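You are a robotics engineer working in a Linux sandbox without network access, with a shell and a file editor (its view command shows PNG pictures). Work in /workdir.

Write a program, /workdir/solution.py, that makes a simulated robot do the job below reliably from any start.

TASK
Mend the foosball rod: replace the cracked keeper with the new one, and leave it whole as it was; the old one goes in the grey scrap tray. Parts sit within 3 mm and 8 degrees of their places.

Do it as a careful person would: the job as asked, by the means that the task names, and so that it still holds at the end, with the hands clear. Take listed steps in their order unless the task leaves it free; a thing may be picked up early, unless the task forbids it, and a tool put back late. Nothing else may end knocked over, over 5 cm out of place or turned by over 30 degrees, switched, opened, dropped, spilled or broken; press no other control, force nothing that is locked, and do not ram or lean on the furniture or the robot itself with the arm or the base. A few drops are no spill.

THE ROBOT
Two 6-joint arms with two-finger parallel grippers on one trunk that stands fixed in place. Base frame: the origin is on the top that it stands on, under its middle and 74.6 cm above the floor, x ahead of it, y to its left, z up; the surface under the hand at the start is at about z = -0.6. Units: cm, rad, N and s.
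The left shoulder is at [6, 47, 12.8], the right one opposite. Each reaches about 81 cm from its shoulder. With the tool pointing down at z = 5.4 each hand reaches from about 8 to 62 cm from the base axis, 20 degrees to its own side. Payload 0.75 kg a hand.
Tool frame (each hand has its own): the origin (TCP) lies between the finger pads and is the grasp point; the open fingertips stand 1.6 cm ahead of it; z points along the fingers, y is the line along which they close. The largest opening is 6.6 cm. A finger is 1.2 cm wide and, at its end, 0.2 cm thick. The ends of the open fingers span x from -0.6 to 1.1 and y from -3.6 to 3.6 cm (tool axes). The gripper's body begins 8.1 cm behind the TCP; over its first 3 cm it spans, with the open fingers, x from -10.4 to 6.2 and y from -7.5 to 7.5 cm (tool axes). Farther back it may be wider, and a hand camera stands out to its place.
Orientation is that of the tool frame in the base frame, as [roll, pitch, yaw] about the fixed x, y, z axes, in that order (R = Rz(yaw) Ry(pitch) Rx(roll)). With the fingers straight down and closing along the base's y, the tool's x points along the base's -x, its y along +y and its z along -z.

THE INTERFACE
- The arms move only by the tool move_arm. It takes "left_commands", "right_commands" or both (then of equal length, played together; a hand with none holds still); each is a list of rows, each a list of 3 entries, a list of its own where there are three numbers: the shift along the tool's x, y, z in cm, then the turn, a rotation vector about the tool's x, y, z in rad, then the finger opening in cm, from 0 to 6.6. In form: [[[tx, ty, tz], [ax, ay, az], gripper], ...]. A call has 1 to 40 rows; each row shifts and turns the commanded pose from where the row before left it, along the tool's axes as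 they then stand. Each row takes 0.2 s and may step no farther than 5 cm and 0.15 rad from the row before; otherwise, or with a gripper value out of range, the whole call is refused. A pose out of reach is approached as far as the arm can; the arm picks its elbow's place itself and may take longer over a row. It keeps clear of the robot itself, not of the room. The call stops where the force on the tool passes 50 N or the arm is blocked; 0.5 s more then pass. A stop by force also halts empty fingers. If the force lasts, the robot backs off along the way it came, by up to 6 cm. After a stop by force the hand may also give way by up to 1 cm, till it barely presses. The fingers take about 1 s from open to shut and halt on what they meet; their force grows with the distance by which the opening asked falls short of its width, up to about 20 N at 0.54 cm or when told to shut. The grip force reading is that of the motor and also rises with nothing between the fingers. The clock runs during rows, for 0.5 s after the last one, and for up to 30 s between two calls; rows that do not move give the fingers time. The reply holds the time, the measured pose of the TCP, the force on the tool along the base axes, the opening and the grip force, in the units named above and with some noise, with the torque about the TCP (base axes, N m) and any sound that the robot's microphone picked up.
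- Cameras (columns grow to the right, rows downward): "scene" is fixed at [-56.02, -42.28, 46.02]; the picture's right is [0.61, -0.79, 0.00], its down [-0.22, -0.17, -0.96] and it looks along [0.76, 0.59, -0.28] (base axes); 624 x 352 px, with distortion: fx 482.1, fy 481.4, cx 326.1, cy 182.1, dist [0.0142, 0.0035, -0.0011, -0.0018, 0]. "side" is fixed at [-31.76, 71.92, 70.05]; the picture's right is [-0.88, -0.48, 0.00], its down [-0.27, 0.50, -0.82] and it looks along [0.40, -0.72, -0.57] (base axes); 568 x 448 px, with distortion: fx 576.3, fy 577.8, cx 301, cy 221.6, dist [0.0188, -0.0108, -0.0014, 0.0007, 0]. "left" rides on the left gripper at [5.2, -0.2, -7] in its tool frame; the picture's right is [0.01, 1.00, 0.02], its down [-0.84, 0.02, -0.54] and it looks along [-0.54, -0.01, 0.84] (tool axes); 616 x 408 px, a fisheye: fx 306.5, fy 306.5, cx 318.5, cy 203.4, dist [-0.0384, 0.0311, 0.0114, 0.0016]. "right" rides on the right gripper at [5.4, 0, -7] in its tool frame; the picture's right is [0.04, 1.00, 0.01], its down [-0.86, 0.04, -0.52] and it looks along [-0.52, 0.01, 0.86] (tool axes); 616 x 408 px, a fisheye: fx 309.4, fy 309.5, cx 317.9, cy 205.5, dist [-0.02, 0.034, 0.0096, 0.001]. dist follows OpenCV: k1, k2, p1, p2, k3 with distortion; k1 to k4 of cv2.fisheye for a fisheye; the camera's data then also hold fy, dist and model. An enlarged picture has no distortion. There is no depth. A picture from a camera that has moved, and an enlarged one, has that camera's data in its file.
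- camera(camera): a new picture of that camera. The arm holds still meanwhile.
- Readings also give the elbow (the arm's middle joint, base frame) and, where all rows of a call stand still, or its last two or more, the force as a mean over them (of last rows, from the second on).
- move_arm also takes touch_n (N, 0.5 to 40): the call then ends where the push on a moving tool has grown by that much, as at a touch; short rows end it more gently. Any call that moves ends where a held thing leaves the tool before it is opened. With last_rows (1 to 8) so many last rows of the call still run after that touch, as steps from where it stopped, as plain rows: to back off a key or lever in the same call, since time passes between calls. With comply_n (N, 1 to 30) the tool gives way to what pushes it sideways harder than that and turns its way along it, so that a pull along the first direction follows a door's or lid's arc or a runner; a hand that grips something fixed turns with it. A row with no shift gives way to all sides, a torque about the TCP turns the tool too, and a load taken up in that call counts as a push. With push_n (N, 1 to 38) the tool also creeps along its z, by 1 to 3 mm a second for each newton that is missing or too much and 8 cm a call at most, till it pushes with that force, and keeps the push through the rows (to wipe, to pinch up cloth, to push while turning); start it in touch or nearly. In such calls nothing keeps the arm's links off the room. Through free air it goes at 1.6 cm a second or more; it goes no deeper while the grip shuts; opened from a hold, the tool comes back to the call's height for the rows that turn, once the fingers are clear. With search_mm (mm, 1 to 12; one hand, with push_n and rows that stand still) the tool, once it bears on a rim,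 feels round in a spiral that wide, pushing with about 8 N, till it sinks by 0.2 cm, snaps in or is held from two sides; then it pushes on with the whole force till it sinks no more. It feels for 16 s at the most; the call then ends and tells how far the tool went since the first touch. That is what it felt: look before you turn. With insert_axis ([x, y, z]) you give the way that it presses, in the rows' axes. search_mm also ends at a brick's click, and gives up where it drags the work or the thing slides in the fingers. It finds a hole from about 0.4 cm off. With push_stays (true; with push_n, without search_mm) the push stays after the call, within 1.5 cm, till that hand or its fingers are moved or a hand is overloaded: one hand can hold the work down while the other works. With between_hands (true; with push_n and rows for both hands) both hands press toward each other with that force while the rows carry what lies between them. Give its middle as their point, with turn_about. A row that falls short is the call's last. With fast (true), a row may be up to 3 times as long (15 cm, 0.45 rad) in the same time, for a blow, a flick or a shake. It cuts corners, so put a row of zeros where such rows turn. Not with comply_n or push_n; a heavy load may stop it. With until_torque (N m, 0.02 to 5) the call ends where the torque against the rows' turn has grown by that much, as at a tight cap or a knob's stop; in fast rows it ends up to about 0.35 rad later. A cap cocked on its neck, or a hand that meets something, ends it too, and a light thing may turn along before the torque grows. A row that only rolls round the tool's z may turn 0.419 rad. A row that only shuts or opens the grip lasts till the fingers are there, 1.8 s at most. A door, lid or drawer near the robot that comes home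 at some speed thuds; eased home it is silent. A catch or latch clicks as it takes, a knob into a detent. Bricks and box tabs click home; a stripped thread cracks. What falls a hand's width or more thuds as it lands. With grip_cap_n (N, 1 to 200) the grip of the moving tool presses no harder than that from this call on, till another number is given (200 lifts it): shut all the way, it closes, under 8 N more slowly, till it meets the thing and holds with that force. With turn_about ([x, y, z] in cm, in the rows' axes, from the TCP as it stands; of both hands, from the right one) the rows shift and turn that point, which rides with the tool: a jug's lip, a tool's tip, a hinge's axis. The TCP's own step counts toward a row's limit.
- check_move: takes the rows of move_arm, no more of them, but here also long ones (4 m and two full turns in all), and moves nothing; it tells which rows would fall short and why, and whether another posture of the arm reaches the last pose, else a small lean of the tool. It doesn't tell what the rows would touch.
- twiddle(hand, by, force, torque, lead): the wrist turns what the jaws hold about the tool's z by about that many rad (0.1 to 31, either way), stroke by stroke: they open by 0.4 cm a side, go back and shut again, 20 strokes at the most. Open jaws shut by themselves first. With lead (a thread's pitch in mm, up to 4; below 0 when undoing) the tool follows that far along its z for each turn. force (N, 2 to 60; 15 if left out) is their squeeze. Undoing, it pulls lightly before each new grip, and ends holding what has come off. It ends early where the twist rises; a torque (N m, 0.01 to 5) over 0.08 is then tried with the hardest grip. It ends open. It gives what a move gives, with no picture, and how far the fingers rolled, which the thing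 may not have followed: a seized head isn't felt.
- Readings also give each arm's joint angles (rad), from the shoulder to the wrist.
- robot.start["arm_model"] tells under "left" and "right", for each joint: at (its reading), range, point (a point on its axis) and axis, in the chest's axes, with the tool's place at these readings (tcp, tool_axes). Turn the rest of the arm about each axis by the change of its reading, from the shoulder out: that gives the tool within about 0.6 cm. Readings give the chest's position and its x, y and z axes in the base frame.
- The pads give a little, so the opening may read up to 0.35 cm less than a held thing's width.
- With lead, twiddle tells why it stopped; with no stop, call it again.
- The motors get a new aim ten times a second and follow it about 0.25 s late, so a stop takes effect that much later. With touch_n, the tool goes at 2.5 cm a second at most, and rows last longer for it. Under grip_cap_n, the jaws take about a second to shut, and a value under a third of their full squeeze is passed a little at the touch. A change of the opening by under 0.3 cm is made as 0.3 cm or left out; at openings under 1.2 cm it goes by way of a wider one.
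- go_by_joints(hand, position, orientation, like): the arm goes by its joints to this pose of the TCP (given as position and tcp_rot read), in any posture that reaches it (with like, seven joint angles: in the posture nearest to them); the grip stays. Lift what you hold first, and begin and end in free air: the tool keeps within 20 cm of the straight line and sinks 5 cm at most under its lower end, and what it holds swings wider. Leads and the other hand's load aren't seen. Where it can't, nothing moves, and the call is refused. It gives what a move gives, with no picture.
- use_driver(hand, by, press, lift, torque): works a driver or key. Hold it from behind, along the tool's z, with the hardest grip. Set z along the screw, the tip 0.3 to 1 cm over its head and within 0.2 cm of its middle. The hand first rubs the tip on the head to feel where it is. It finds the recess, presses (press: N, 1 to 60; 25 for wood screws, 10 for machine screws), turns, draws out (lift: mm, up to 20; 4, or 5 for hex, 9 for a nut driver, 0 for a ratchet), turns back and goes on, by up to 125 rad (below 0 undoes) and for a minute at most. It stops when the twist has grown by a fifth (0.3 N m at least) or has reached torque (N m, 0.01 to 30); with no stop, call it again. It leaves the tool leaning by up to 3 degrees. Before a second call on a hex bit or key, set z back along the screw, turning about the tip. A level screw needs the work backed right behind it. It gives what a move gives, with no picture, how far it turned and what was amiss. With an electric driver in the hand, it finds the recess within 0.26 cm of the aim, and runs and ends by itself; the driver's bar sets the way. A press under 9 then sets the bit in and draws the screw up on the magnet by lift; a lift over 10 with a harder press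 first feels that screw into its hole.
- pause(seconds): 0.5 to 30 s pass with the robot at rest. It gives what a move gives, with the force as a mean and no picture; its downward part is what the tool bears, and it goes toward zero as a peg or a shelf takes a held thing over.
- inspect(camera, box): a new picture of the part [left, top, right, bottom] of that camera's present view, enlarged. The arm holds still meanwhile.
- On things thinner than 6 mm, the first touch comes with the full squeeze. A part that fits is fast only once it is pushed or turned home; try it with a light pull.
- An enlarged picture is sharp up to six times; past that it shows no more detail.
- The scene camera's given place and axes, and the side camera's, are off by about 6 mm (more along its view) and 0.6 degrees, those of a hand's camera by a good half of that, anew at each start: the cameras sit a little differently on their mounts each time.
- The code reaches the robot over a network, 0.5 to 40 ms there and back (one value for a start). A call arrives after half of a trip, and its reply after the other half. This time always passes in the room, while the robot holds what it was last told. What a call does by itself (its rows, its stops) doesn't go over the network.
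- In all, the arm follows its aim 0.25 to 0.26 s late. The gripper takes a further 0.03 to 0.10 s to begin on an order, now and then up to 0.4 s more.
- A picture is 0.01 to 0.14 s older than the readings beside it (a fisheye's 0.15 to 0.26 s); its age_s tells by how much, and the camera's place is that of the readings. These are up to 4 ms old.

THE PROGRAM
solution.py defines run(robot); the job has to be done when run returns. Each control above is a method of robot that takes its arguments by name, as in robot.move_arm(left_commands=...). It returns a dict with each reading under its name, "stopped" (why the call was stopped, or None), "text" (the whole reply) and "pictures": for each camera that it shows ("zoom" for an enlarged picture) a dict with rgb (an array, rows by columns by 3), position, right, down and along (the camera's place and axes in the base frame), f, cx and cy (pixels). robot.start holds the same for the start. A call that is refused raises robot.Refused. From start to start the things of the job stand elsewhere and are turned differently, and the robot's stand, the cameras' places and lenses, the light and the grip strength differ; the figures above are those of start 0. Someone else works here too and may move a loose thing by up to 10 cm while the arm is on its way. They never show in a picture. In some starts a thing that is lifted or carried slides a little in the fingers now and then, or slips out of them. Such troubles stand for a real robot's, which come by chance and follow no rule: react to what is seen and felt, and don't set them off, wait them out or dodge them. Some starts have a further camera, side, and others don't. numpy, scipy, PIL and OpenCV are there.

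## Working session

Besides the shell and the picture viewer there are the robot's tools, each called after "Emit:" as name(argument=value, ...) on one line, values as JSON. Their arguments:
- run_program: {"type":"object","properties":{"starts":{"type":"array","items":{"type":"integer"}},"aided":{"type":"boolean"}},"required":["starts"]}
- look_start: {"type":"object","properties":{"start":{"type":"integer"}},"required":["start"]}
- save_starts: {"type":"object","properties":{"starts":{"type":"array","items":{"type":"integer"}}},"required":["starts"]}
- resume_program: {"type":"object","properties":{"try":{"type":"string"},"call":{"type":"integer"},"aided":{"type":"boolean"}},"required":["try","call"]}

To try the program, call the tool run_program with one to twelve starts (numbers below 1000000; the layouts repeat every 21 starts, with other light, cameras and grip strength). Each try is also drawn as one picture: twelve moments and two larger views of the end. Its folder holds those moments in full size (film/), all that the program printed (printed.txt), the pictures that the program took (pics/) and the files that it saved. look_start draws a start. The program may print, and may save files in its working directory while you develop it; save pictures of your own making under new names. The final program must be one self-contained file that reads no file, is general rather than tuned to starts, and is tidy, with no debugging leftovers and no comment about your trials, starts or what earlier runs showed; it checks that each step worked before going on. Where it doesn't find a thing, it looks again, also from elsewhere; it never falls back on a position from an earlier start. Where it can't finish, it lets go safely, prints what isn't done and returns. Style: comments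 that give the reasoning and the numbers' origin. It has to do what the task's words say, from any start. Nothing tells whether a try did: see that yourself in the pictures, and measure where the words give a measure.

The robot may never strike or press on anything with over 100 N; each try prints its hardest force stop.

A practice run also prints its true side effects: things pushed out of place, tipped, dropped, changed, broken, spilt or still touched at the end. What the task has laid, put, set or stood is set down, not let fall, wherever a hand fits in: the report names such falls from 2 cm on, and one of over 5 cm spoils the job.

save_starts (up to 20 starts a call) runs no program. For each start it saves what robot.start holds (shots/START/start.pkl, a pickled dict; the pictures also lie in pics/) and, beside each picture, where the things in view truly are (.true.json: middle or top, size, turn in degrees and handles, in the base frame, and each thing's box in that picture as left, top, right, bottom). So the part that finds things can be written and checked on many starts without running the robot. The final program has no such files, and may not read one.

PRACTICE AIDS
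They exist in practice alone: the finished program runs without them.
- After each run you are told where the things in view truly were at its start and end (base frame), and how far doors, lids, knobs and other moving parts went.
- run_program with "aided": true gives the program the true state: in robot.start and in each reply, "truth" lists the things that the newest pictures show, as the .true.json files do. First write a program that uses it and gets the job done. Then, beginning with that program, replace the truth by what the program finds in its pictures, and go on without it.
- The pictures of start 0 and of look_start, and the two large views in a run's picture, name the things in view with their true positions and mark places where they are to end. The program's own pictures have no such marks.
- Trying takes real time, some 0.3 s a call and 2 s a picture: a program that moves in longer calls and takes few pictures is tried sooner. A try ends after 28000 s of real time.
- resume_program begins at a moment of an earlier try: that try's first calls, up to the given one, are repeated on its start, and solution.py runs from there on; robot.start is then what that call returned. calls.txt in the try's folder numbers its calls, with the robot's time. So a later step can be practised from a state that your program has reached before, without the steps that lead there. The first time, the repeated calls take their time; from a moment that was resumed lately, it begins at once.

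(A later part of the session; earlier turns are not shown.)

View /workdir/pics/m_scene_0.png

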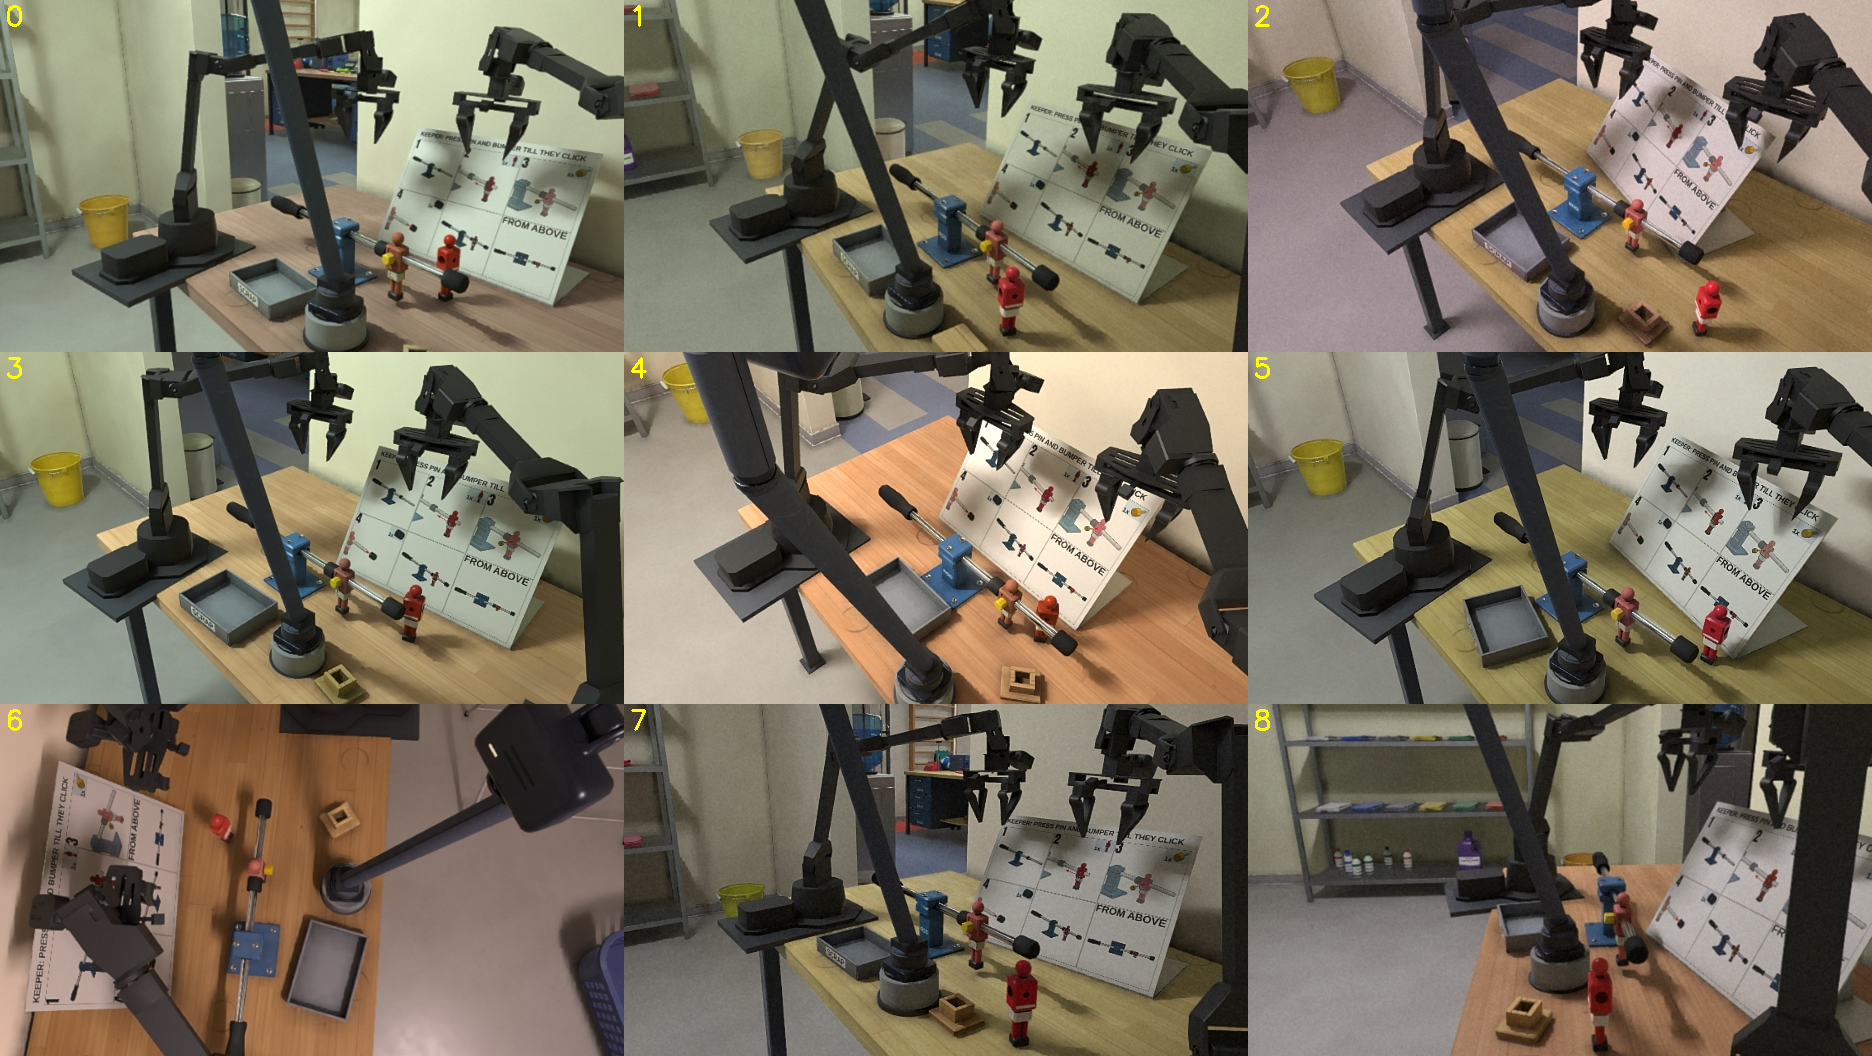

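View /workdir/pics/m_scene_9.png

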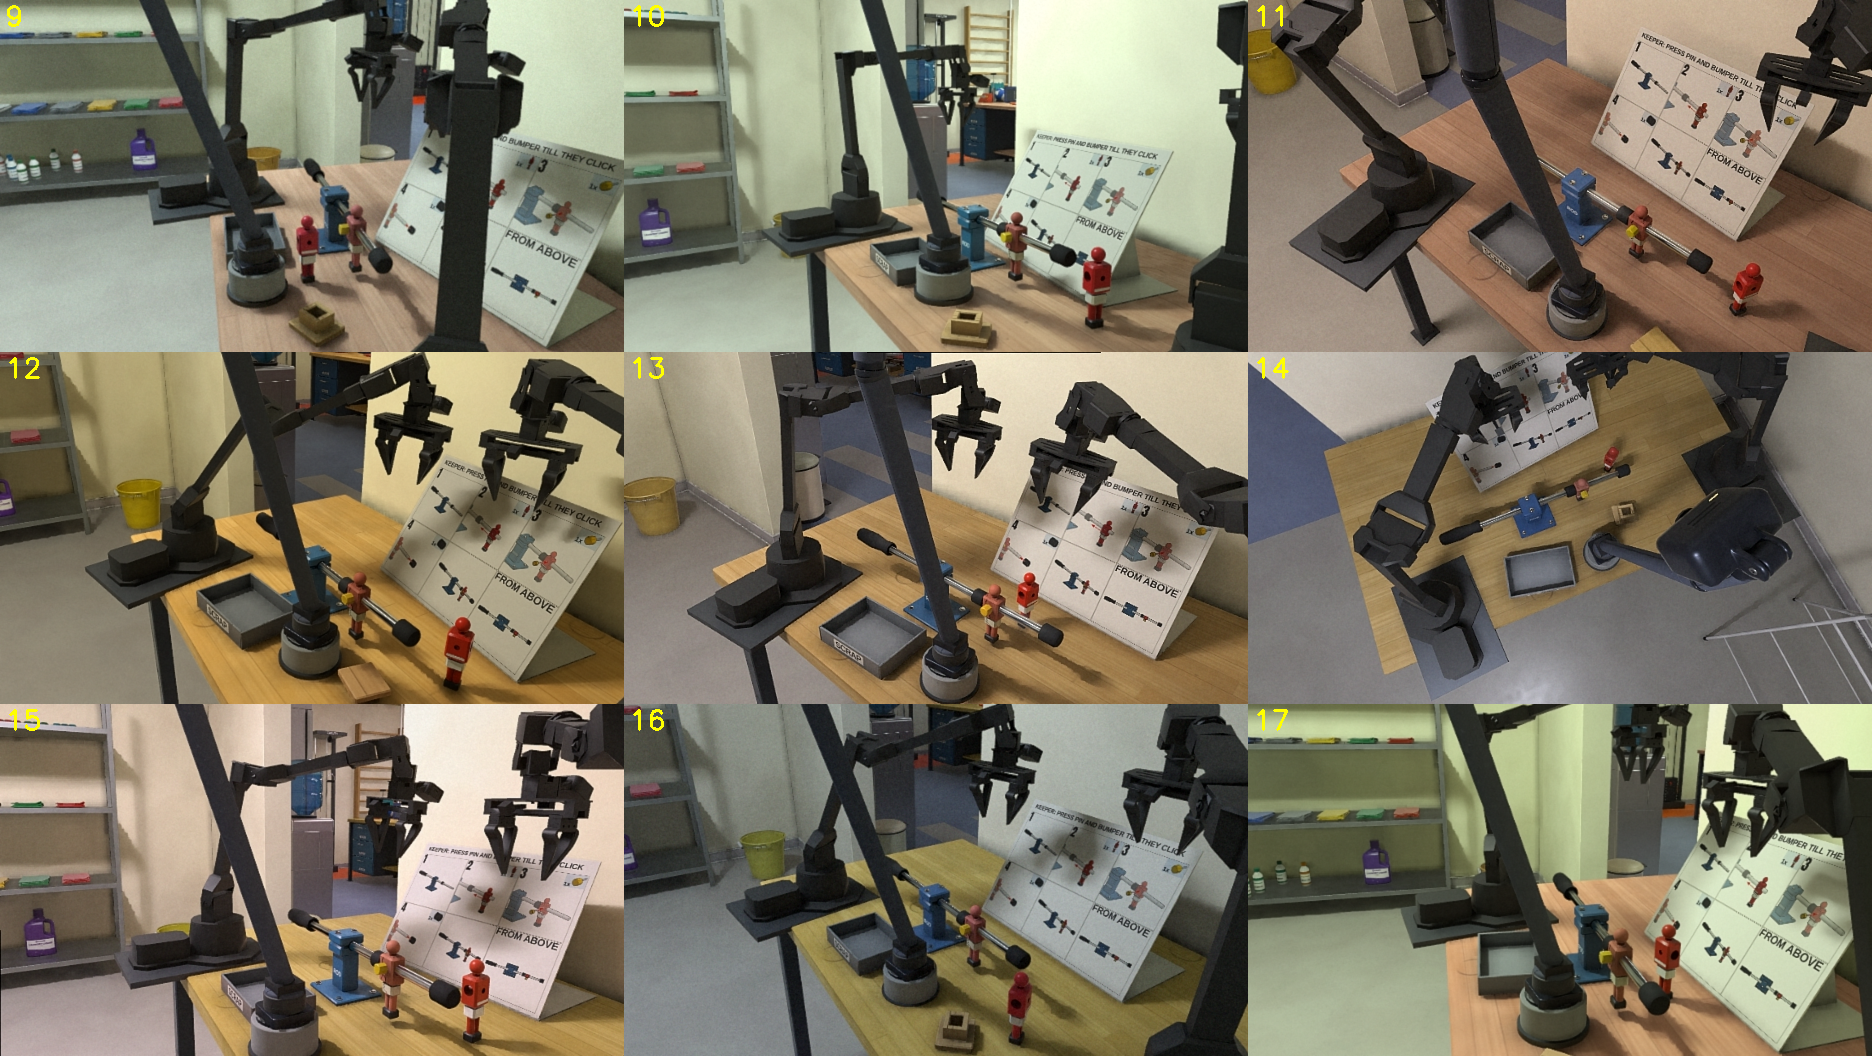

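View /workdir/pics/m_side_0.png

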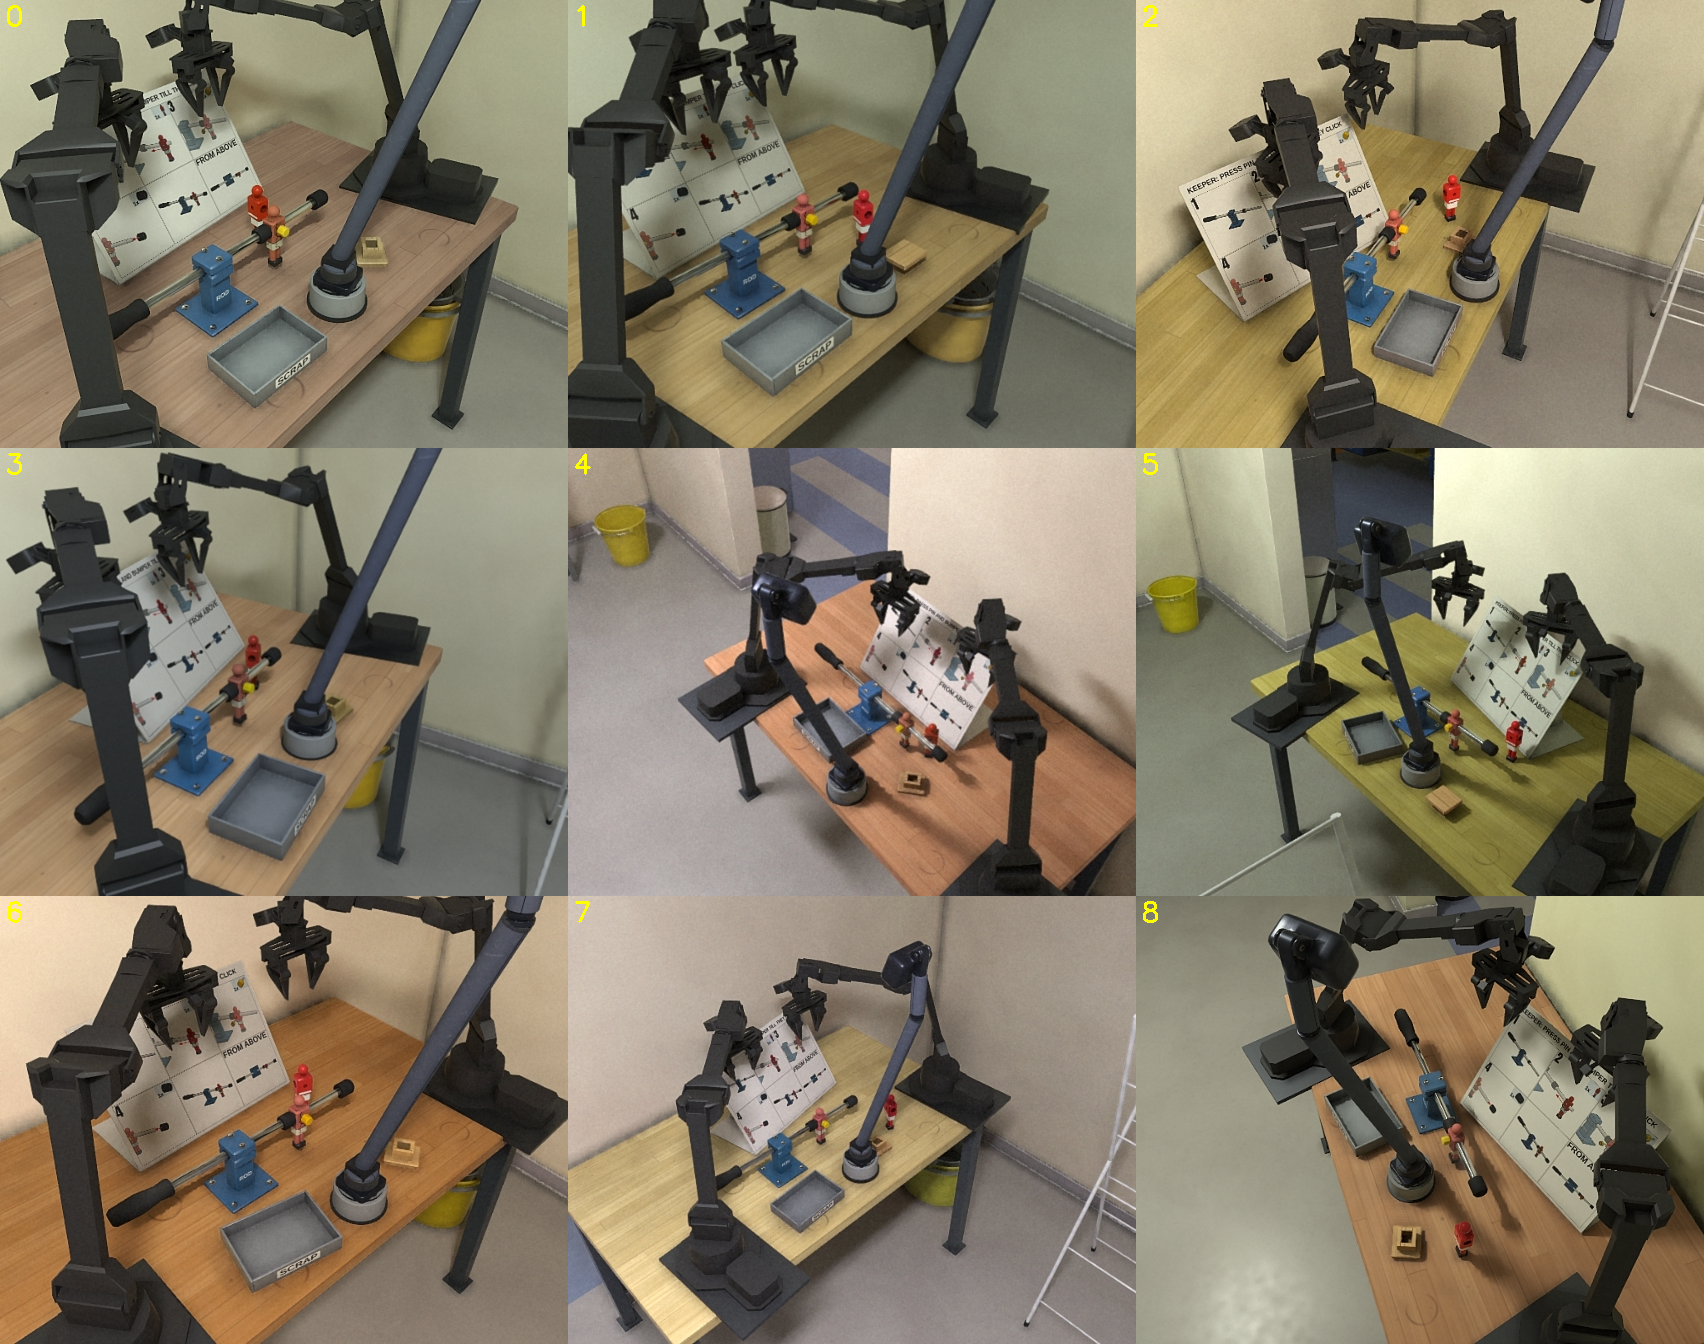

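```bash
cd /workdir; cat > solution.py <<'E'
import numpy as np, cv2
def proj(p, X):
    d=np.array(X)-np.array(p['position'])
    c=np.array([d@np.array(p['right']),d@np.array(p['down']),d@np.array(p['along'])])
    return p['cx']+p['f']*c[0]/c[2], p['cy']+p['f']*c[1]/c[2], c[2]
def run(robot):
    s=robot.start
    print(s['truth'])
    print([a for a in dir(robot) if not a.startswith('_')])
    tr=s['truth']
    if isinstance(tr,dict): tr=tr.get('things',tr)
    T={t['name']:t for t in tr if 'centre' in t}
    for cam in ['scene','side']:
        p=s['pictures'][cam]
        for n,r in [('leaflet',22),('cracked keeper',9),('new keeper',9),('black end bumper',9)]:
            u,v,z=proj(p,T[n]['centre']); k=r*p['f']/z
            H,W=p['rgb'].shape[:2]
            o=robot.inspect(camera=cam,box=[int(max(0,u-k)),int(max(0,v-k)),int(min(W,u+k)),int(min(H,v+k))])
            z=o['pictures']['zoom']; print(cam,n,z['rgb'].shape,{k:v for k,v in z.items() if k!='rgb'})
    print(o['text'])
E
```

```text
(no output)
```

Emit:
run_program(starts=[15], aided=true)

```text
start 15: the program ran to its end; ended at 0 s after 8 calls; force stops 0; side effects: none; picture: runs/002_start15/film.png
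truly, at the start (base frame, cm): new keeper middle [26.6, -12.2, 5.8], turned 6.0 degrees; yellow lock pin middle [18.0, -1.4, 9.3], turned -94.0 degrees; black end bumper middle [18.2, -14.0, 9.3], turned 86.0 degrees; cracked keeper middle [19.0, -1.5, 7.2], turned -94.0 degrees; leaflet middle [50.1, 7.6, 12.5], turned -88.0 degrees; figure holder middle [6.1, -18.2, 1.0], turned -109.0 degrees; grey scrap tray middle [4.9, 17.3, 0.9], turned -93.0 degrees
truly, at the end (base frame, cm): new keeper middle [26.6, -12.2, 5.8], turned 6.0 degrees; yellow lock pin middle [18.0, -1.4, 9.3], turned -94.0 degrees; black end bumper middle [18.2, -14.0, 9.3], turned 86.0 degrees; cracked keeper middle [19.0, -1.5, 7.2], turned -94.0 degrees; leaflet middle [50.1, 7.6, 12.5], turned -88.0 degrees; figure holder middle [6.1, -18.2, 1.0], turned -109.0 degrees; grey scrap tray middle [4.9, 17.3, 0.9], turned -93.0 degrees
z': [-0.7, 25.8]}, {'name': 'figure holder', 'centre': [6.1, -18.2, 1.0], 'size': [7.0, 6.0, 3.4], 'yaw': -109.0, 'tilt': 0, 'foot_top_z': [-0.7, 2.7]}, {'name': 'grey scrap tray', 'centre': [4.9, 17.3, 0.9], 'size': [17.4, 11.9, 3.3], 'yaw': -93.0, 'tilt': 0, 'foot_top_z': [-0.7, 2.6]}]
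['Refused', 'start']
scene leaflet (350, 624, 3) {'position': array([-30.54, -59.76,  35.53]), 'right': array([ 0.8559, -0.5171,  0.    ]), 'down': array([-0.0897, -0.1484, -0.9848]), 'along': array([ 0.5093,  0.8429, -0.1734]), 'f': 811.2, 'cx': 76.8, 'cy': 132.1, 'age_s': 0.053}
scene cracked keeper (350, 624, 3) {'position': array([-30.54, -59.76,  35.53]), 'right': array([ 0.8559, -0.5171,  0.    ]), 'down': array([-0.0897, -0.1484, -0.9848]), 'along': array([ 0.5093,  0.8429, -0.1734]), 'f': 1532.7, 'cx': 75.5, 'cy': -109.8, 'age_s': 0.039}
scene new keeper (350, 624, 3) {'position': array([-30.54, -59.76,  35.53]), 'right': array([ 0.8559, -0.5171,  0.    ]), 'down': array([-0.0897, -0.1484, -0.9848]), 'along': array([ 0.5093,  0.8429, -0.1734]), 'f': 1449.7, 'cx': -160.6, 'cy': -156.0, 'age_s': 0.036}
scene black end bumper (350, 624, 3) {'position': array([-30.54, -59.76,  35.53]), 'right': array([ 0.8559, -0.5171,  0.    ]), 'down': array([-0.0897, -0.1484, -0.9848]), 'along': array([ 0.5093,  0.8429, -0.1734]), 'f': 1323.4, 'cx': -39.7, 'cy': -108.9, 'age_s': 0.056}
side leaflet (447, 568, 3) {'position': array([-34.61, -60.95, 102.83]), 'right': array([ 0.8378, -0.546 ,  0.    ]), 'down': array([-0.3801, -0.5832, -0.7179]), 'along': array([ 0.392 ,  0.6015, -0.6961]), 'f': 1394.5, 'cx': -56.7, 'cy': 298.3, 'age_s': 0.022}
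side cracked keeper (447, 568, 3) {'position': array([-34.61, -60.95, 102.83]), 'right': array([ 0.8378, -0.546 ,  0.    ]), 'down': array([-0.3801, -0.5832, -0.7179]), 'along': array([ 0.392 ,  0.6015, -0.6961]), 'f': 3058.7, 'cx': -23.6, 'cy': -111.4, 'age_s': 0.042}
side new keeper (447, 568, 3) {'position': array([-34.61, -60.95, 102.83]), 'right': array([ 0.8378, -0.546 ,  0.    ]), 'down': array([-0.3801, -0.5832, -0.7179]), 'along': array([ 0.392 ,  0.6015, -0.6961]), 'f': 3021.6, 'cx': -329.8, 'cy': -222.8, 'age_s': 0.028}
side black end bumper (447, 568, 3) {'position': array([-34.61, -60.95, 102.83]), 'right': array([ 0.8378, -0.546 ,  0.    ]), 'down': array([-0.3801, -0.5832, -0.7179]), 'along': array([ 0.392 ,  0.6015, -0.6961]), 'f': 2834.1, 'cx': -178.9, 'cy': -264.1, 'age_s': 0.025}
4.60 times; it has an f, cx and cy of its own
```

```bash
cd /workdir; ls -R runs/002_start15 | head -60; cat runs/002_start15/calls.txt; head -c 1500 runs/002_start15/printed.txt; cat > tools/mont.py <<'E'
import sys,cv2,numpy as np,os
out=sys.argv[1]; n=int(sys.argv[2]); fs=sys.argv[3:]
ims=[cv2.imread(f) for f in fs]
H=max(i.shape[0] for i in ims);W=max(i.shape[1] for i in ims)
r=(len(ims)+n-1)//n
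M=np.zeros((r*H,n*W,3),np.uint8)
for k,i in enumerate(ims):
    i=i.copy(); cv2.putText(i,os.path.basename(fs[k])[:-4],(3,14),0,0.5,(0,255,255),1)
    M[k//n*H:k//n*H+i.shape[0],k%n*W:k%n*W+i.shape[1]]=i
cv2.imwrite(out,M)
E
python3 tools/mont.py pics/a.png 2 $(ls runs/002_start15/pics/*zoom.png | head -6)
```

```text
runs/002_start15:
calls.txt
film
film.png
pics
printed.txt
solution.py

runs/002_start15/film:
00_0s.png
01_0s.png
02_0s.png
03_0s.png
04_0s.png
05_0s.png
06_0s.png
07_0s.png
08_0s.png
09_0s.png
10_0s.png
11_0s.png

runs/002_start15/pics:
000_left.json
000_left.png
000_right.json
000_right.png
000_scene.json
000_scene.png
000_side.json
000_side.png
001_zoom.json
001_zoom.png
002_zoom.json
002_zoom.png
003_zoom.json
003_zoom.png
004_zoom.json
004_zoom.png
005_zoom.json
005_zoom.png
006_zoom.json
006_zoom.png
007_zoom.json
007_zoom.png
008_zoom.json
008_zoom.png
1 0.0 s inspect
2 0.1 s inspect
3 0.1 s inspect
4 0.1 s inspect
5 0.1 s inspect
6 0.2 s inspect
7 0.2 s inspect
8 0.2 s inspect
[{'name': 'new keeper', 'centre': [26.6, -12.2, 5.8], 'size': [3.6, 2.8, 13.1], 'yaw': 6.0, 'tilt': 0, 'foot_top_z': [-0.7, 12.4]}, {'name': 'yellow lock pin', 'centre': [18.0, -1.4, 9.3], 'size': [1.9, 1.9, 4.3], 'yaw': -94.0, 'tilt': 90, 'foot_top_z': [8.3, 10.2]}, {'name': 'black end bumper', 'centre': [18.2, -14.0, 9.3], 'size': [3.2, 3.2, 3.4], 'yaw': 86.0, 'tilt': 90, 'foot_top_z': [7.7, 10.9]}, {'name': 'cracked keeper', 'centre': [19.0, -1.5, 7.2], 'size': [3.6, 2.8, 13.1], 'yaw': -94.0, 'tilt': 0, 'foot_top_z': [0.6, 13.7]}, {'name': 'leaflet', 'centre': [50.1, 7.6, 12.5], 'size': [42.0, 19.3, 26.5], 'yaw': -88.0, 'tilt': 0, 'foot_top_z': [-0.7, 25.8]}, {'name': 'figure holder', 'centre': [6.1, -18.2, 1.0], 'size': [7.0, 6.0, 3.4], 'yaw': -109.0, 'tilt': 0, 'foot_top_z':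 [-0.7, 2.7]}, {'name': 'grey scrap tray', 'centre': [4.9, 17.3, 0.9], 'size': [17.4, 11.9, 3.3], 'yaw': -93.0, 'tilt': 0, 'foot_top_z': [-0.7, 2.6]}]
['Refused', 'start']
scene leaflet (350, 624, 3) {'position': array([-30.54, -59.76,  35.53]), 'right': array([ 0.8559, -0.5171,  0.    ]), 'down': array([-0.0897, -0.1484, -0.9848]), 'along': array([ 0.5093,  0.8429, -0.1734]), 'f': 811.2, 'cx': 76.8, 'cy': 132.1, 'age_s': 0.053}
scene cracked keeper (350, 624, 3) {'position': array([-30.54, -59.76,  35.53]), 'right': array([ 0.8559, -0.5171,  0.    ]), 'down': array([-0.0897, -0.1484, -0.9848]), 'along': array([ 0.5093,  0.8429, -0.1734]), 'f': 1532.7, 'cx': 75.5, 'cy': -109.8, 'age_s': 0.039}
scene n
```

View /workdir/pics/a.png

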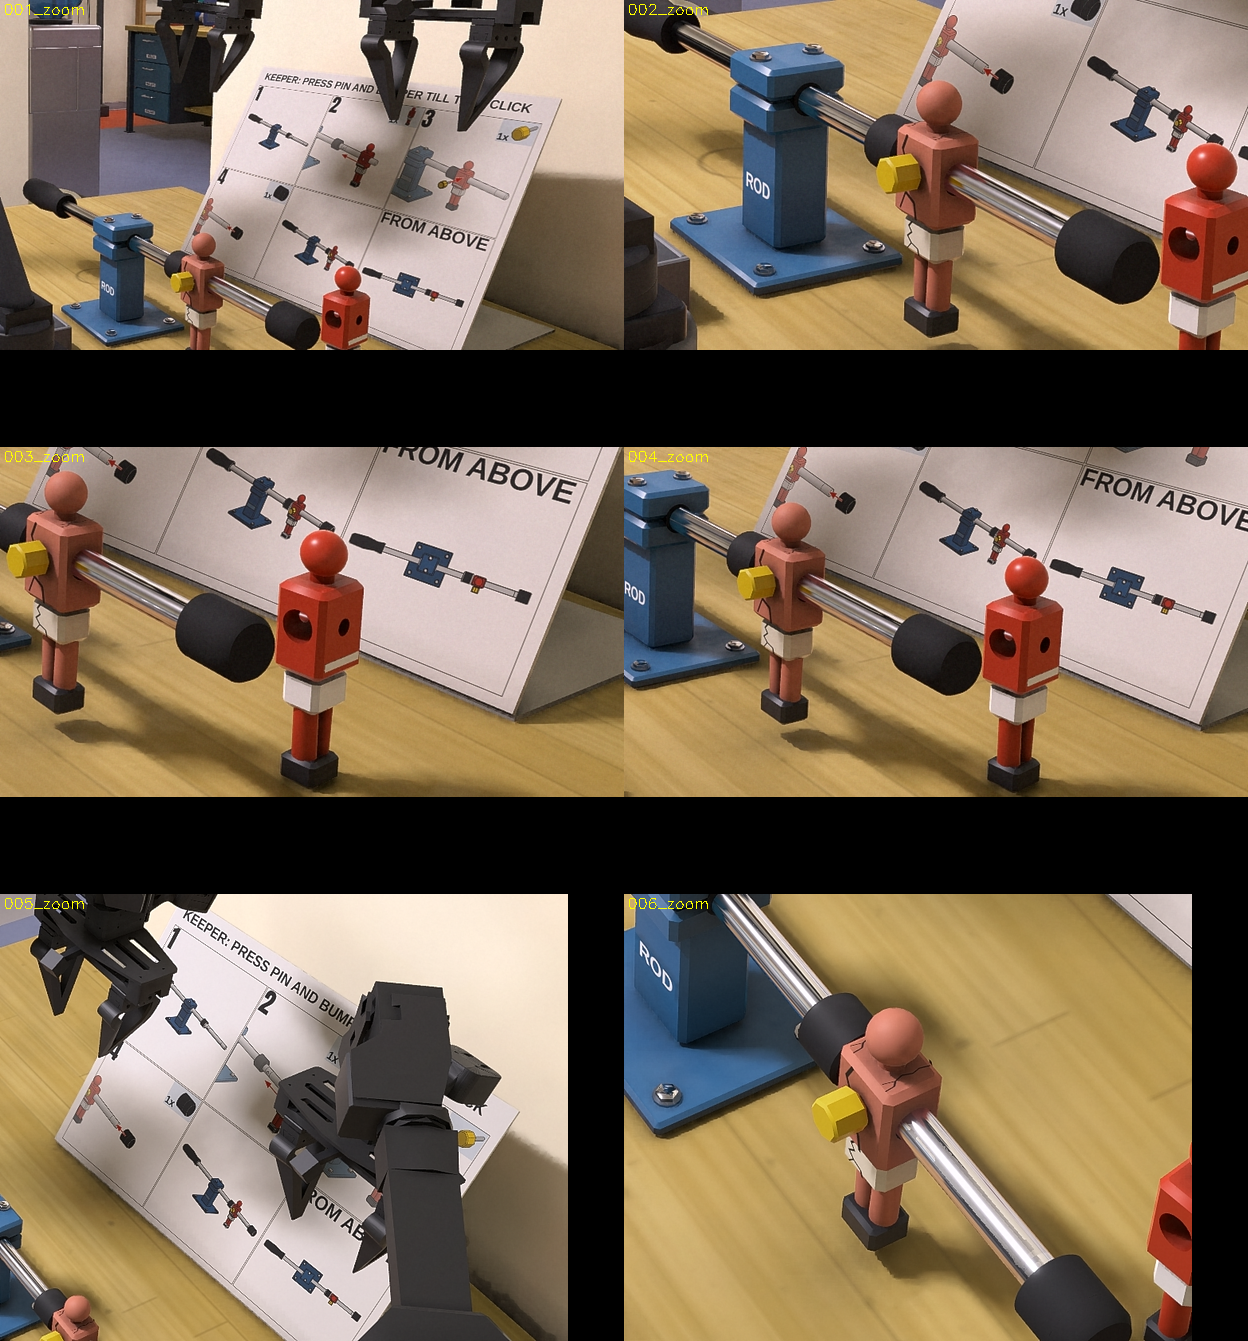

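Emit:
save_starts(starts=[21,22,23,24,25,26,27,28,29,30,31,32,33,42,46,51,52,54,63,67])

```text
shots/21: start.pkl, pics/000_scene.true.json, pics/000_right.true.json, pics/000_left.true.json, pics/000_side.true.json
shots/22: start.pkl, 
shots/23: start.pkl, pics/000_scene.true.json, pics/000_right.true.json, pics/000_left.true.json, pics/000_side.true.json
shots/24: start.pkl, pics/000_scene.true.json, pics/000_right.true.json, pics/000_left.true.json, pics/000_side.true.json
shots/25: start.pkl, pics/000_scene.true.json, pics/000_right.true.json, pics/000_left.true.json, pics/000_side.true.json
shots/26: start.pkl, pics/000_scene.true.json, pics/000_right.true.json, pics/000_left.true.json, pics/000_side.true.json
shots/27: start.pkl, pics/000_scene.true.json, pics/000_right.true.json, pics/000_left.true.json, pics/000_side.true.json
shots/28: start.pkl, pics/000_scene.true.json, pics/000_right.true.json, pics/000_left.true.json, pics/000_side.true.json
shots/29: start.pkl, pics/000_scene.true.json, pics/000_right.true.json, pics/000_left.true.json, pics/000_side.true.json
shots/30: start.pkl, pics/000_scene.true.json, pics/000_right.true.json, pics/000_left.true.json, pics/000_side.true.json
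shots/31: start.pkl, pics/000_scene.true.json, pics/000_right.true.json, pics/000_left.true.json, pics/000_side.true.json
shots/32: start.pkl, 
shots/33: start.pkl, pics/000_scene.true.json, pics/000_right.true.json, pics/000_left.true.json, pics/000_side.true.json
shots/42: start.pkl, pics/000_scene.true.json, pics/000_right.true.json, pics/000_left.true.json, pics/000_side.true.json
shots/46: start.pkl, pics/000_scene.true.json, pics/000_right.true.json, pics/000_left.true.json, pics/000_side.true.json
shots/51: start.pkl, pics/000_scene.true.json, pics/000_right.true.json, pics/000_left.true.json, pics/000_side.true.json
shots/52: start.pkl, pics/000_scene.true.json, pics/000_right.true.json, pics/000_left.true.json, pics/000_side.true.json
shots/54: start.pkl, pics/000_scene.true.json, pics/000_right.true.json, pics/000_left.true.json, pics/000_side.true.json
shots/63: start.pkl, pics/000_scene.true.json, pics/000_right.true.json, pics/000_left.true.json, pics/000_side.true.json
shots/67: start.pkl, pics/000_scene.true.json, pics/000_right.true.json, pics/000_left.true.json, pics/000_side.true.json
```

```bash
cd /workdir; cat > tools/summ.py <<'E'
import json,glob,sys,pickle,os,numpy as np
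for s in sorted((int(x) for x in os.listdir('shots')),key=lambda s:(s%21,s)):
    th={}
    for f in glob.glob(f'shots/{s}/pics/*.true.json'):
        for t in json.load(open(f))['things']:
            if 'centre' in t: th[t['name']]=t
    side=os.path.exists(f'shots/{s}/pics/000_side.png')
    if not th: print(s%21,s,'none',side); continue
    k=th['cracked keeper'];n=th['new keeper'];a=np.radians(k['yaw']);d=np.array(n['centre'])-k['centre']
    g=lambda n:(th[n]['centre'][:2],int(th[n]['yaw'])) if n in th else None
    print(s%21,s,'S' if side else '-','K',k['centre'],int(k['yaw']),'new',*g('new keeper'),n['tilt'],'rel %.1f %.1f'%(d[0]*np.cos(a)+d[1]*np.sin(a),-d[0]*np.sin(a)+d[1]*np.cos(a)),'tray',g('grey scrap tray'),'leaf',g('leaflet'))
E
python3 tools/summ.py
```

```text
0 0 S K [14.6, -2.8, 7.3] -103 new [22.3, -9.3] -18 0 rel 4.6 9.0 tray ([3.7, 17.8], -105) leaf ([44.0, -6.5], -98)
0 21 S K [14.6, -2.8, 7.3] -103 new [22.3, -9.3] -18 0 rel 4.6 9.0 tray ([3.7, 17.8], -105) leaf ([44.0, -6.5], -98)
0 42 S K [14.6, -2.8, 7.3] -103 new [22.3, -9.3] -18 0 rel 4.6 9.0 tray ([3.7, 17.8], -105) leaf ([44.0, -6.5], -98)
0 63 S K [14.6, -2.8, 7.3] -103 new [22.3, -9.3] -18 0 rel 4.6 9.0 tray ([3.7, 17.8], -105) leaf ([44.0, -6.6], -98)
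1 1 none True
1 22 none True
2 2 S K [19.4, 0.1, 7.2] -92 new [13.2, -19.6] 48 0 rel 19.9 -5.5 tray ([5.2, 18.3], -89) leaf ([40.5, 7.0], -111)
2 23 S K [19.4, 0.1, 7.2] -92 new [13.2, -19.6] 48 0 rel 19.9 -5.5 tray ([5.2, 18.3], -89) leaf ([40.5, 7.0], -111)
3 3 S K [14.6, 0.0, 7.8] -100 new [17.3, -14.1] 101 0 rel 13.4 5.1 tray ([0.8, 19.6], -96) leaf ([37.3, -9.9], -93)
3 24 S K [14.6, 0.0, 7.8] -100 new [17.3, -14.1] 101 0 rel 13.4 5.1 tray ([0.8, 19.6], -96) leaf ([37.3, -10.0], -93)
4 4 S K [20.6, -1.1, 7.3] -94 new [23.7, -7.5] -54 0 rel 6.2 3.5 tray ([9.0, 17.2], -95) leaf ([41.2, 8.8], -95)
4 25 S K [20.6, -1.1, 7.3] -94 new [23.7, -7.5] -54 0 rel 6.2 3.5 tray ([9.0, 17.2], -95) leaf ([41.2, 8.8], -95)
4 46 S K [20.6, -1.1, 7.3] -94 new [23.7, -7.5] -54 0 rel 6.2 3.5 tray ([9.0, 17.2], -95) leaf ([41.2, 8.8], -95)
4 67 S K [20.6, -1.1, 7.3] -94 new [23.7, -7.5] -54 0 rel 6.2 3.5 tray ([9.0, 17.2], -95) leaf ([41.2, 8.8], -95)
5 5 S K [12.0, -2.1, 7.6] -102 new [19.1, -16.0] 85 0 rel 12.1 9.8 tray ([1.9, 18.6], -121) leaf ([39.4, -4.8], -115)
5 26 S K [12.0, -2.1, 7.6] -102 new [19.1, -16.0] 85 0 rel 12.1 9.8 tray ([1.9, 18.6], -121) leaf ([39.4, -4.8], -115)
6 6 S K [18.0, -1.4, 7.7] -92 new [26.3, -10.4] -112 0 rel 8.7 8.6 tray ([2.9, 17.1], -103) leaf ([45.3, 5.5], -88)
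6 27 S K [18.0, -1.4, 7.7] -92 new [26.3, -10.4] -112 0 rel 8.7 8.6 tray ([2.9, 17.1], -103) leaf ([45.3, 5.5], -88)
7 7 S K [15.8, 0.2, 7.0] -94 new [5.3, -19.8] -25 0 rel 20.7 -9.1 tray ([2.0, 19.5], -90) leaf ([39.7, -2.9], -82)
7 28 S K [15.8, 0.2, 7.0] -94 new [5.3, -19.8] -25 0 rel 20.7 -9.1 tray ([2.0, 19.5], -90) leaf ([39.7, -2.9], -82)
8 8 S K [10.9, -1.1, 7.5] -104 new [-0.3, -19.8] 76 0 rel 20.9 -6.3 tray ([-0.4, 20.3], -94) leaf ([32.0, -9.0], -88)
8 29 S K [10.9, -1.1, 7.5] -104 new [-0.3, -19.8] 76 0 rel 20.9 -6.3 tray ([-0.4, 20.3], -94) leaf ([32.0, -9.1], -88)
9 9 S K [18.4, -2.0, 6.9] -98 new [9.5, -0.3] -7 0 rel -0.4 -9.0 tray ([3.4, 17.1], -99) leaf ([41.7, -9.2], -80)
9 30 S K [18.4, -2.0, 6.9] -98 new [9.5, -0.4] -7 0 rel -0.3 -9.0 tray ([3.4, 17.1], -99) leaf ([41.7, -9.2], -80)
9 51 S K [18.4, -2.0, 6.9] -98 new [9.5, -0.3] -7 0 rel -0.4 -9.0 tray ([3.4, 17.1], -99) leaf ([41.7, -9.2], -80)
10 10 S K [12.9, -5.5, 7.0] -97 new [11.7, -24.4] -17 0 rel 18.9 1.1 tray None leaf ([30.9, -2.9], -104)
10 31 S K [12.9, -5.5, 7.0] -97 new [11.7, -24.4] -17 0 rel 18.9 1.1 tray None leaf None
10 52 S K [12.9, -5.5, 7.0] -97 new [11.7, -24.4] -17 0 rel 18.9 1.1 tray None leaf ([30.9, -2.9], -104)
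11 11 none True
11 32 none True
12 12 S K [9.4, -2.4, 7.1] -104 new [11.9, -20.7] -77 0 rel 17.2 6.9 tray ([0.2, 17.8], -97) leaf ([36.4, -11.6], -111)
12 33 S K [9.4, -2.4, 7.1] -104 new [11.9, -20.7] -77 0 rel 17.2 6.9 tray ([0.2, 17.8], -97) leaf ([36.4, -11.6], -111)
12 54 S K [9.4, -2.4, 7.1] -104 new [11.9, -20.7] -77 0 rel 17.2 6.9 tray ([0.2, 17.8], -97) leaf ([36.4, -11.6], -111)
13 13 S K [12.8, -1.5, 7.3] -99 new [22.0, -4.3] -19 0 rel 1.3 9.5 tray ([0.1, 18.4], -95) leaf ([40.6, -11.0], -103)
14 14 S K [17.5, -1.6, 7.7] -94 new [22.5, -13.7] -59 0 rel 11.7 5.8 tray ([2.4, 18.6], -105) leaf ([43.6, 4.6], -85)
15 15 S K [19.0, -1.5, 7.2] -94 new [26.6, -12.2] 6 0 rel 10.1 8.3 tray ([4.9, 17.3], -93) leaf ([50.1, 7.6], -88)
16 16 S K [13.3, -3.3, 7.7] -97 new [5.1, -22.0] 22 0 rel 19.6 -5.9 tray ([1.1, 16.7], -95) leaf ([39.0, -8.3], -98)
17 17 S K [10.8, -0.8, 7.0] -100 new [20.3, 0.2] 94 0 rel -2.6 9.2 tray None leaf ([38.3, 1.4], -97)
18 18 S K [19.7, -0.4, 7.4] -89 new [26.8, -0.7] 169 0 rel 0.4 7.1 tray ([3.7, 17.4], -99) leaf ([45.6, 7.5], -97)
19 19 S K [16.5, -5.9, 7.1] -100 new [8.8, -20.1] -81 0 rel 15.3 -5.1 tray ([4.0, 14.8], -98) leaf ([43.0, 1.8], -80)
```

```bash
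cd /workdir; cat > solution.py <<'E'
import numpy as np, cv2, os, sys
from scipy.spatial.transform import Rotation as Rot
def Rd(ang,tilt=0):
    # tool down, tool x at azimuth ang; tilt>0 swings tool z toward -x tool
    x=np.array([np.cos(ang),np.sin(ang),0]);z=np.array([0,0,-1.]);R=np.column_stack([x,np.cross(z,x),z])
    return R@Rot.from_rotvec([0,-tilt,0]).as_matrix()
class Arm:
    def __init__(s,robot,h):
        s.r=robot;s.h=h;s.last=robot.start;s.p,s.R=s.read();s.g=6.6
    def read(s):
        return np.array(s.last[s.h+'_position']),Rot.from_euler('xyz',s.last[s.h+'_tcp_rot']).as_matrix()
    def go(s,p,R=None,step=2.5,still=0,**k):
        R=s.R if R is None else R;p=np.array(p,float)
        w=Rot.from_matrix(s.R.T@R).as_rotvec();n=int(max(1,np.ceil(np.linalg.norm(p-s.p)/step),np.ceil(np.linalg.norm(w)/.13)))
        rows=[];Rc=s.R
        for i in range(n):
            rows.append([list(Rc.T@(p-s.p)/n),list(w/n),s.g]);Rc=Rc@Rot.from_rotvec(w/n).as_matrix()
        rows+=[[[0,0,0],[0,0,0],s.g]]*still
        s.last=s.r.move_arm(**{s.h+'_commands':rows},**k);s.p,s.R=p,R
        q,Q=s.read()
        print('cmd',p.round(2),'err',(q-p).round(2),np.degrees(Rot.from_matrix(Q@R.T).as_rotvec()).round(2),'F',s.last[s.h+'_wrist_force'],s.last['stopped'],s.last['clock'],list(s.last['pictures']))
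        return s.last
def run(robot):
    print(os.getcwd(), os.path.exists('/workdir/tools'))
    T={t['name']:t for t in robot.start['truth'] if 'centre' in t}
    a=Arm(robot,'right')
    K=np.array(T['cracked keeper']['centre'])+[0,0,2.1];yaw=np.radians(T['cracked keeper']['yaw']);u=np.array([np.cos(yaw),np.sin(yaw),0])
    for i in range(2): a.go(a.p)
    print(a.last['text'])
    Z=np.array([0,0,1.])
    a.go(K+u*12+Z*16)
    a.go(K+u*12+Z*16,Rd(yaw))
    o=robot.camera(camera='right');print(o['text'])
    a.go(K+u*7+Z*8,Rd(yaw))
    robot.camera(camera='right')
    o=robot.inspect(camera='right',box=[208,137,408,270]);print({k:v for k,v in o['pictures']['zoom'].items() if k!='rgb'},o['text'])
    o=robot.inspect(camera='right',box=[158,200,458,400]);print({k:v for k,v in o['pictures']['zoom'].items() if k!='rgb'},o['text'])
    o=robot.inspect(camera='right',box=[0,0,616,408]);print({k:v for k,v in o['pictures']['zoom'].items() if k!='rgb'},o['text'])
    p0=a.p.copy()
    for ax in range(3):
        for d in [.1,.2,.3,.5,.8,1.2,1.1,1.0,.8,.5,.2,0]:
            e=np.zeros(3);e[ax]=d;a.go(p0+e)
        print()
E
```

```text
(no output)
```

Emit:
run_program(starts=[15], aided=true)

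```text
start 15: the program ran to its end; ended at 34 s after 46 calls; force stops 0; side effects: none; picture: runs/004_start15/film.png
truly, at the start (base frame, cm): new keeper middle [26.6, -12.2, 5.8], turned 6.0 degrees; yellow lock pin middle [18.0, -1.4, 9.3], turned -94.0 degrees; black end bumper middle [18.2, -14.0, 9.3], turned 86.0 degrees; cracked keeper middle [19.0, -1.5, 7.2], turned -94.0 degrees; leaflet middle [50.1, 7.6, 12.5], turned -88.0 degrees; figure holder middle [6.1, -18.2, 1.0], turned -109.0 degrees; grey scrap tray middle [4.9, 17.3, 0.9], turned -93.0 degrees
truly, at the end (base frame, cm): new keeper middle [26.6, -12.2, 5.8], turned 6.0 degrees; yellow lock pin middle [18.0, -1.4, 9.3], turned -94.0 degrees; black end bumper middle [18.2, -14.0, 9.3], turned 86.0 degrees; cracked keeper middle [19.0, -1.5, 7.2], turned -94.0 degrees; figure holder middle [6.1, -18.2, 1.0], turned -109.0 degrees; leaflet middle [50.1, 7.6, 12.5], turned -88.0 degrees; grey scrap tray middle [4.9, 17.3, 0.9], turned -93.0 degrees
 []
cmd [18.51 -8.48 17.3 ] err [0.26 0.13 0.18] [ 0.25 -0.51 -0.02] F [0.5, 3.8, 1.4] None 16.3 []

cmd [18.51 -8.38 17.3 ] err [0.12 0.07 0.14] [ 0.25 -0.51 -0.02] F [0.0, 1.7, 0.2] None 17.0 []
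cmd [18.51 -8.28 17.3 ] err [ 0.12 -0.03  0.14] [ 0.25 -0.51 -0.02] F [-0.1, -1.3, 0.7] None 17.7 []
cmd [18.51 -8.18 17.3 ] err [ 0.08 -0.12  0.14] [ 0.25 -0.51 -0.02] F [-1.1, -3.5, -0.7] None 18.5 []
cmd [18.51 -7.98 17.3 ] err [ 0.11 -0.23  0.24] [ 0.37 -0.52  0.03] F [-2.5, -7.9, -3.2] None 19.2 []
cmd [18.51 -7.68 17.3 ] err [ 0.15 -0.23  0.21] [ 0.37 -0.52  0.03] F [-2.9, -7.7, -2.5] None 19.9 []
cmd [18.51 -7.28 17.3 ] err [ 0.14 -0.22  0.2 ] [ 0.25 -0.51 -0.08] F [-1.5, -7.7, -3.9] None 20.6 []
cmd [18.51 -7.38 17.3 ] err [ 0.14 -0.11  0.19] [ 0.25 -0.51 -0.08] F [-1.3, -4.1, -1.3] None 21.4 []
cmd [18.51 -7.48 17.3 ] err [ 0.13 -0.01  0.19] [ 0.25 -0.51 -0.08] F [0.6, 0.1, 0.9] None 22.1 []
cmd [18.51 -7.68 17.3 ] err [0.12 0.16 0.16] [ 0.19 -0.51 -0.08] F [1.3, 4.2, 2.6] None 22.8 []
cmd [18.51 -7.98 17.3 ] err [ 0.02  0.17 -0.25] [-0.54 -0.28 -0.08] F [1.8, 6.1, 2.7] None 23.6 []
cmd [18.51 -8.28 17.3 ] err [-0.    0.19 -0.71] [-1.1  -0.13 -0.08] F [2.8, 10.2, 1.8] None 24.3 []
cmd [18.51 -8.48 17.3 ] err [ 0.05  0.25 -0.71] [-1.1  -0.13 -0.08] F [2.3, 9.1, 1.8] None 25.0 []

cmd [18.51 -8.48 17.4 ] err [ 0.05  0.2  -0.67] [-0.93 -0.14 -0.14] F [2.8, 9.8, 0.7] None 25.7 []
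cmd [18.51 -8.48 17.5 ] err [ 0.05  0.2  -0.77] [-0.93 -0.14 -0.14] F [2.9, 8.6, 1.5] None 26.4 []
cmd [18.51 -8.48 17.6 ] err [ 0.05  0.19 -0.84] [-0.93 -0.14 -0.14] F [2.3, 7.4, -0.3] None 27.2 []
cmd [18.51 -8.48 17.8 ] err [ 0.01  0.06 -1.  ] [-1.21 -0.01 -0.08] F [1.3, 3.8, -2.5] None 27.9 []
cmd [18.51 -8.48 18.1 ] err [ 0.01  0.03 -1.11] [-1.44  0.01 -0.08] F [-0.6, 0.3, -5.1] None 28.6 []
cmd [18.51 -8.48 18.5 ] err [ 0.02  0.08 -1.06] [-1.32  0.   -0.08] F [-1.0, 1.4, -3.7] None 29.4 []
cmd [18.51 -8.48 18.4 ] err [ 0.02  0.08 -0.94] [-1.32  0.   -0.08] F [1.1, 2.7, -2.8] None 30.1 []
cmd [18.51 -8.48 18.3 ] err [ 0.02  0.08 -0.84] [-1.32  0.   -0.08] F [0.5, 3.5, -1.2] None 30.8 []
cmd [18.51 -8.48 18.1 ] err [ 0.04  0.16 -0.69] [-1.1  -0.13 -0.14] F [2.0, 10.5, 1.8] None 31.5 []
cmd [18.51 -8.48 17.8 ] err [ 0.03  0.1  -0.72] [-1.1  -0.13 -0.14] F [1.9, 9.3, 2.5] None 32.3 []
cmd [18.51 -8.48 17.5 ] err [ 0.03  0.16 -0.57] [-0.93 -0.14 -0.08] F [3.5, 7.9, 1.4] None 33.0 []
cmd [18.51 -8.48 17.3 ] err [ 0.02  0.1  -0.63] [-1.04 -0.13 -0.08] F [2.1, 8.9, 1.7] None 33.7 []
```

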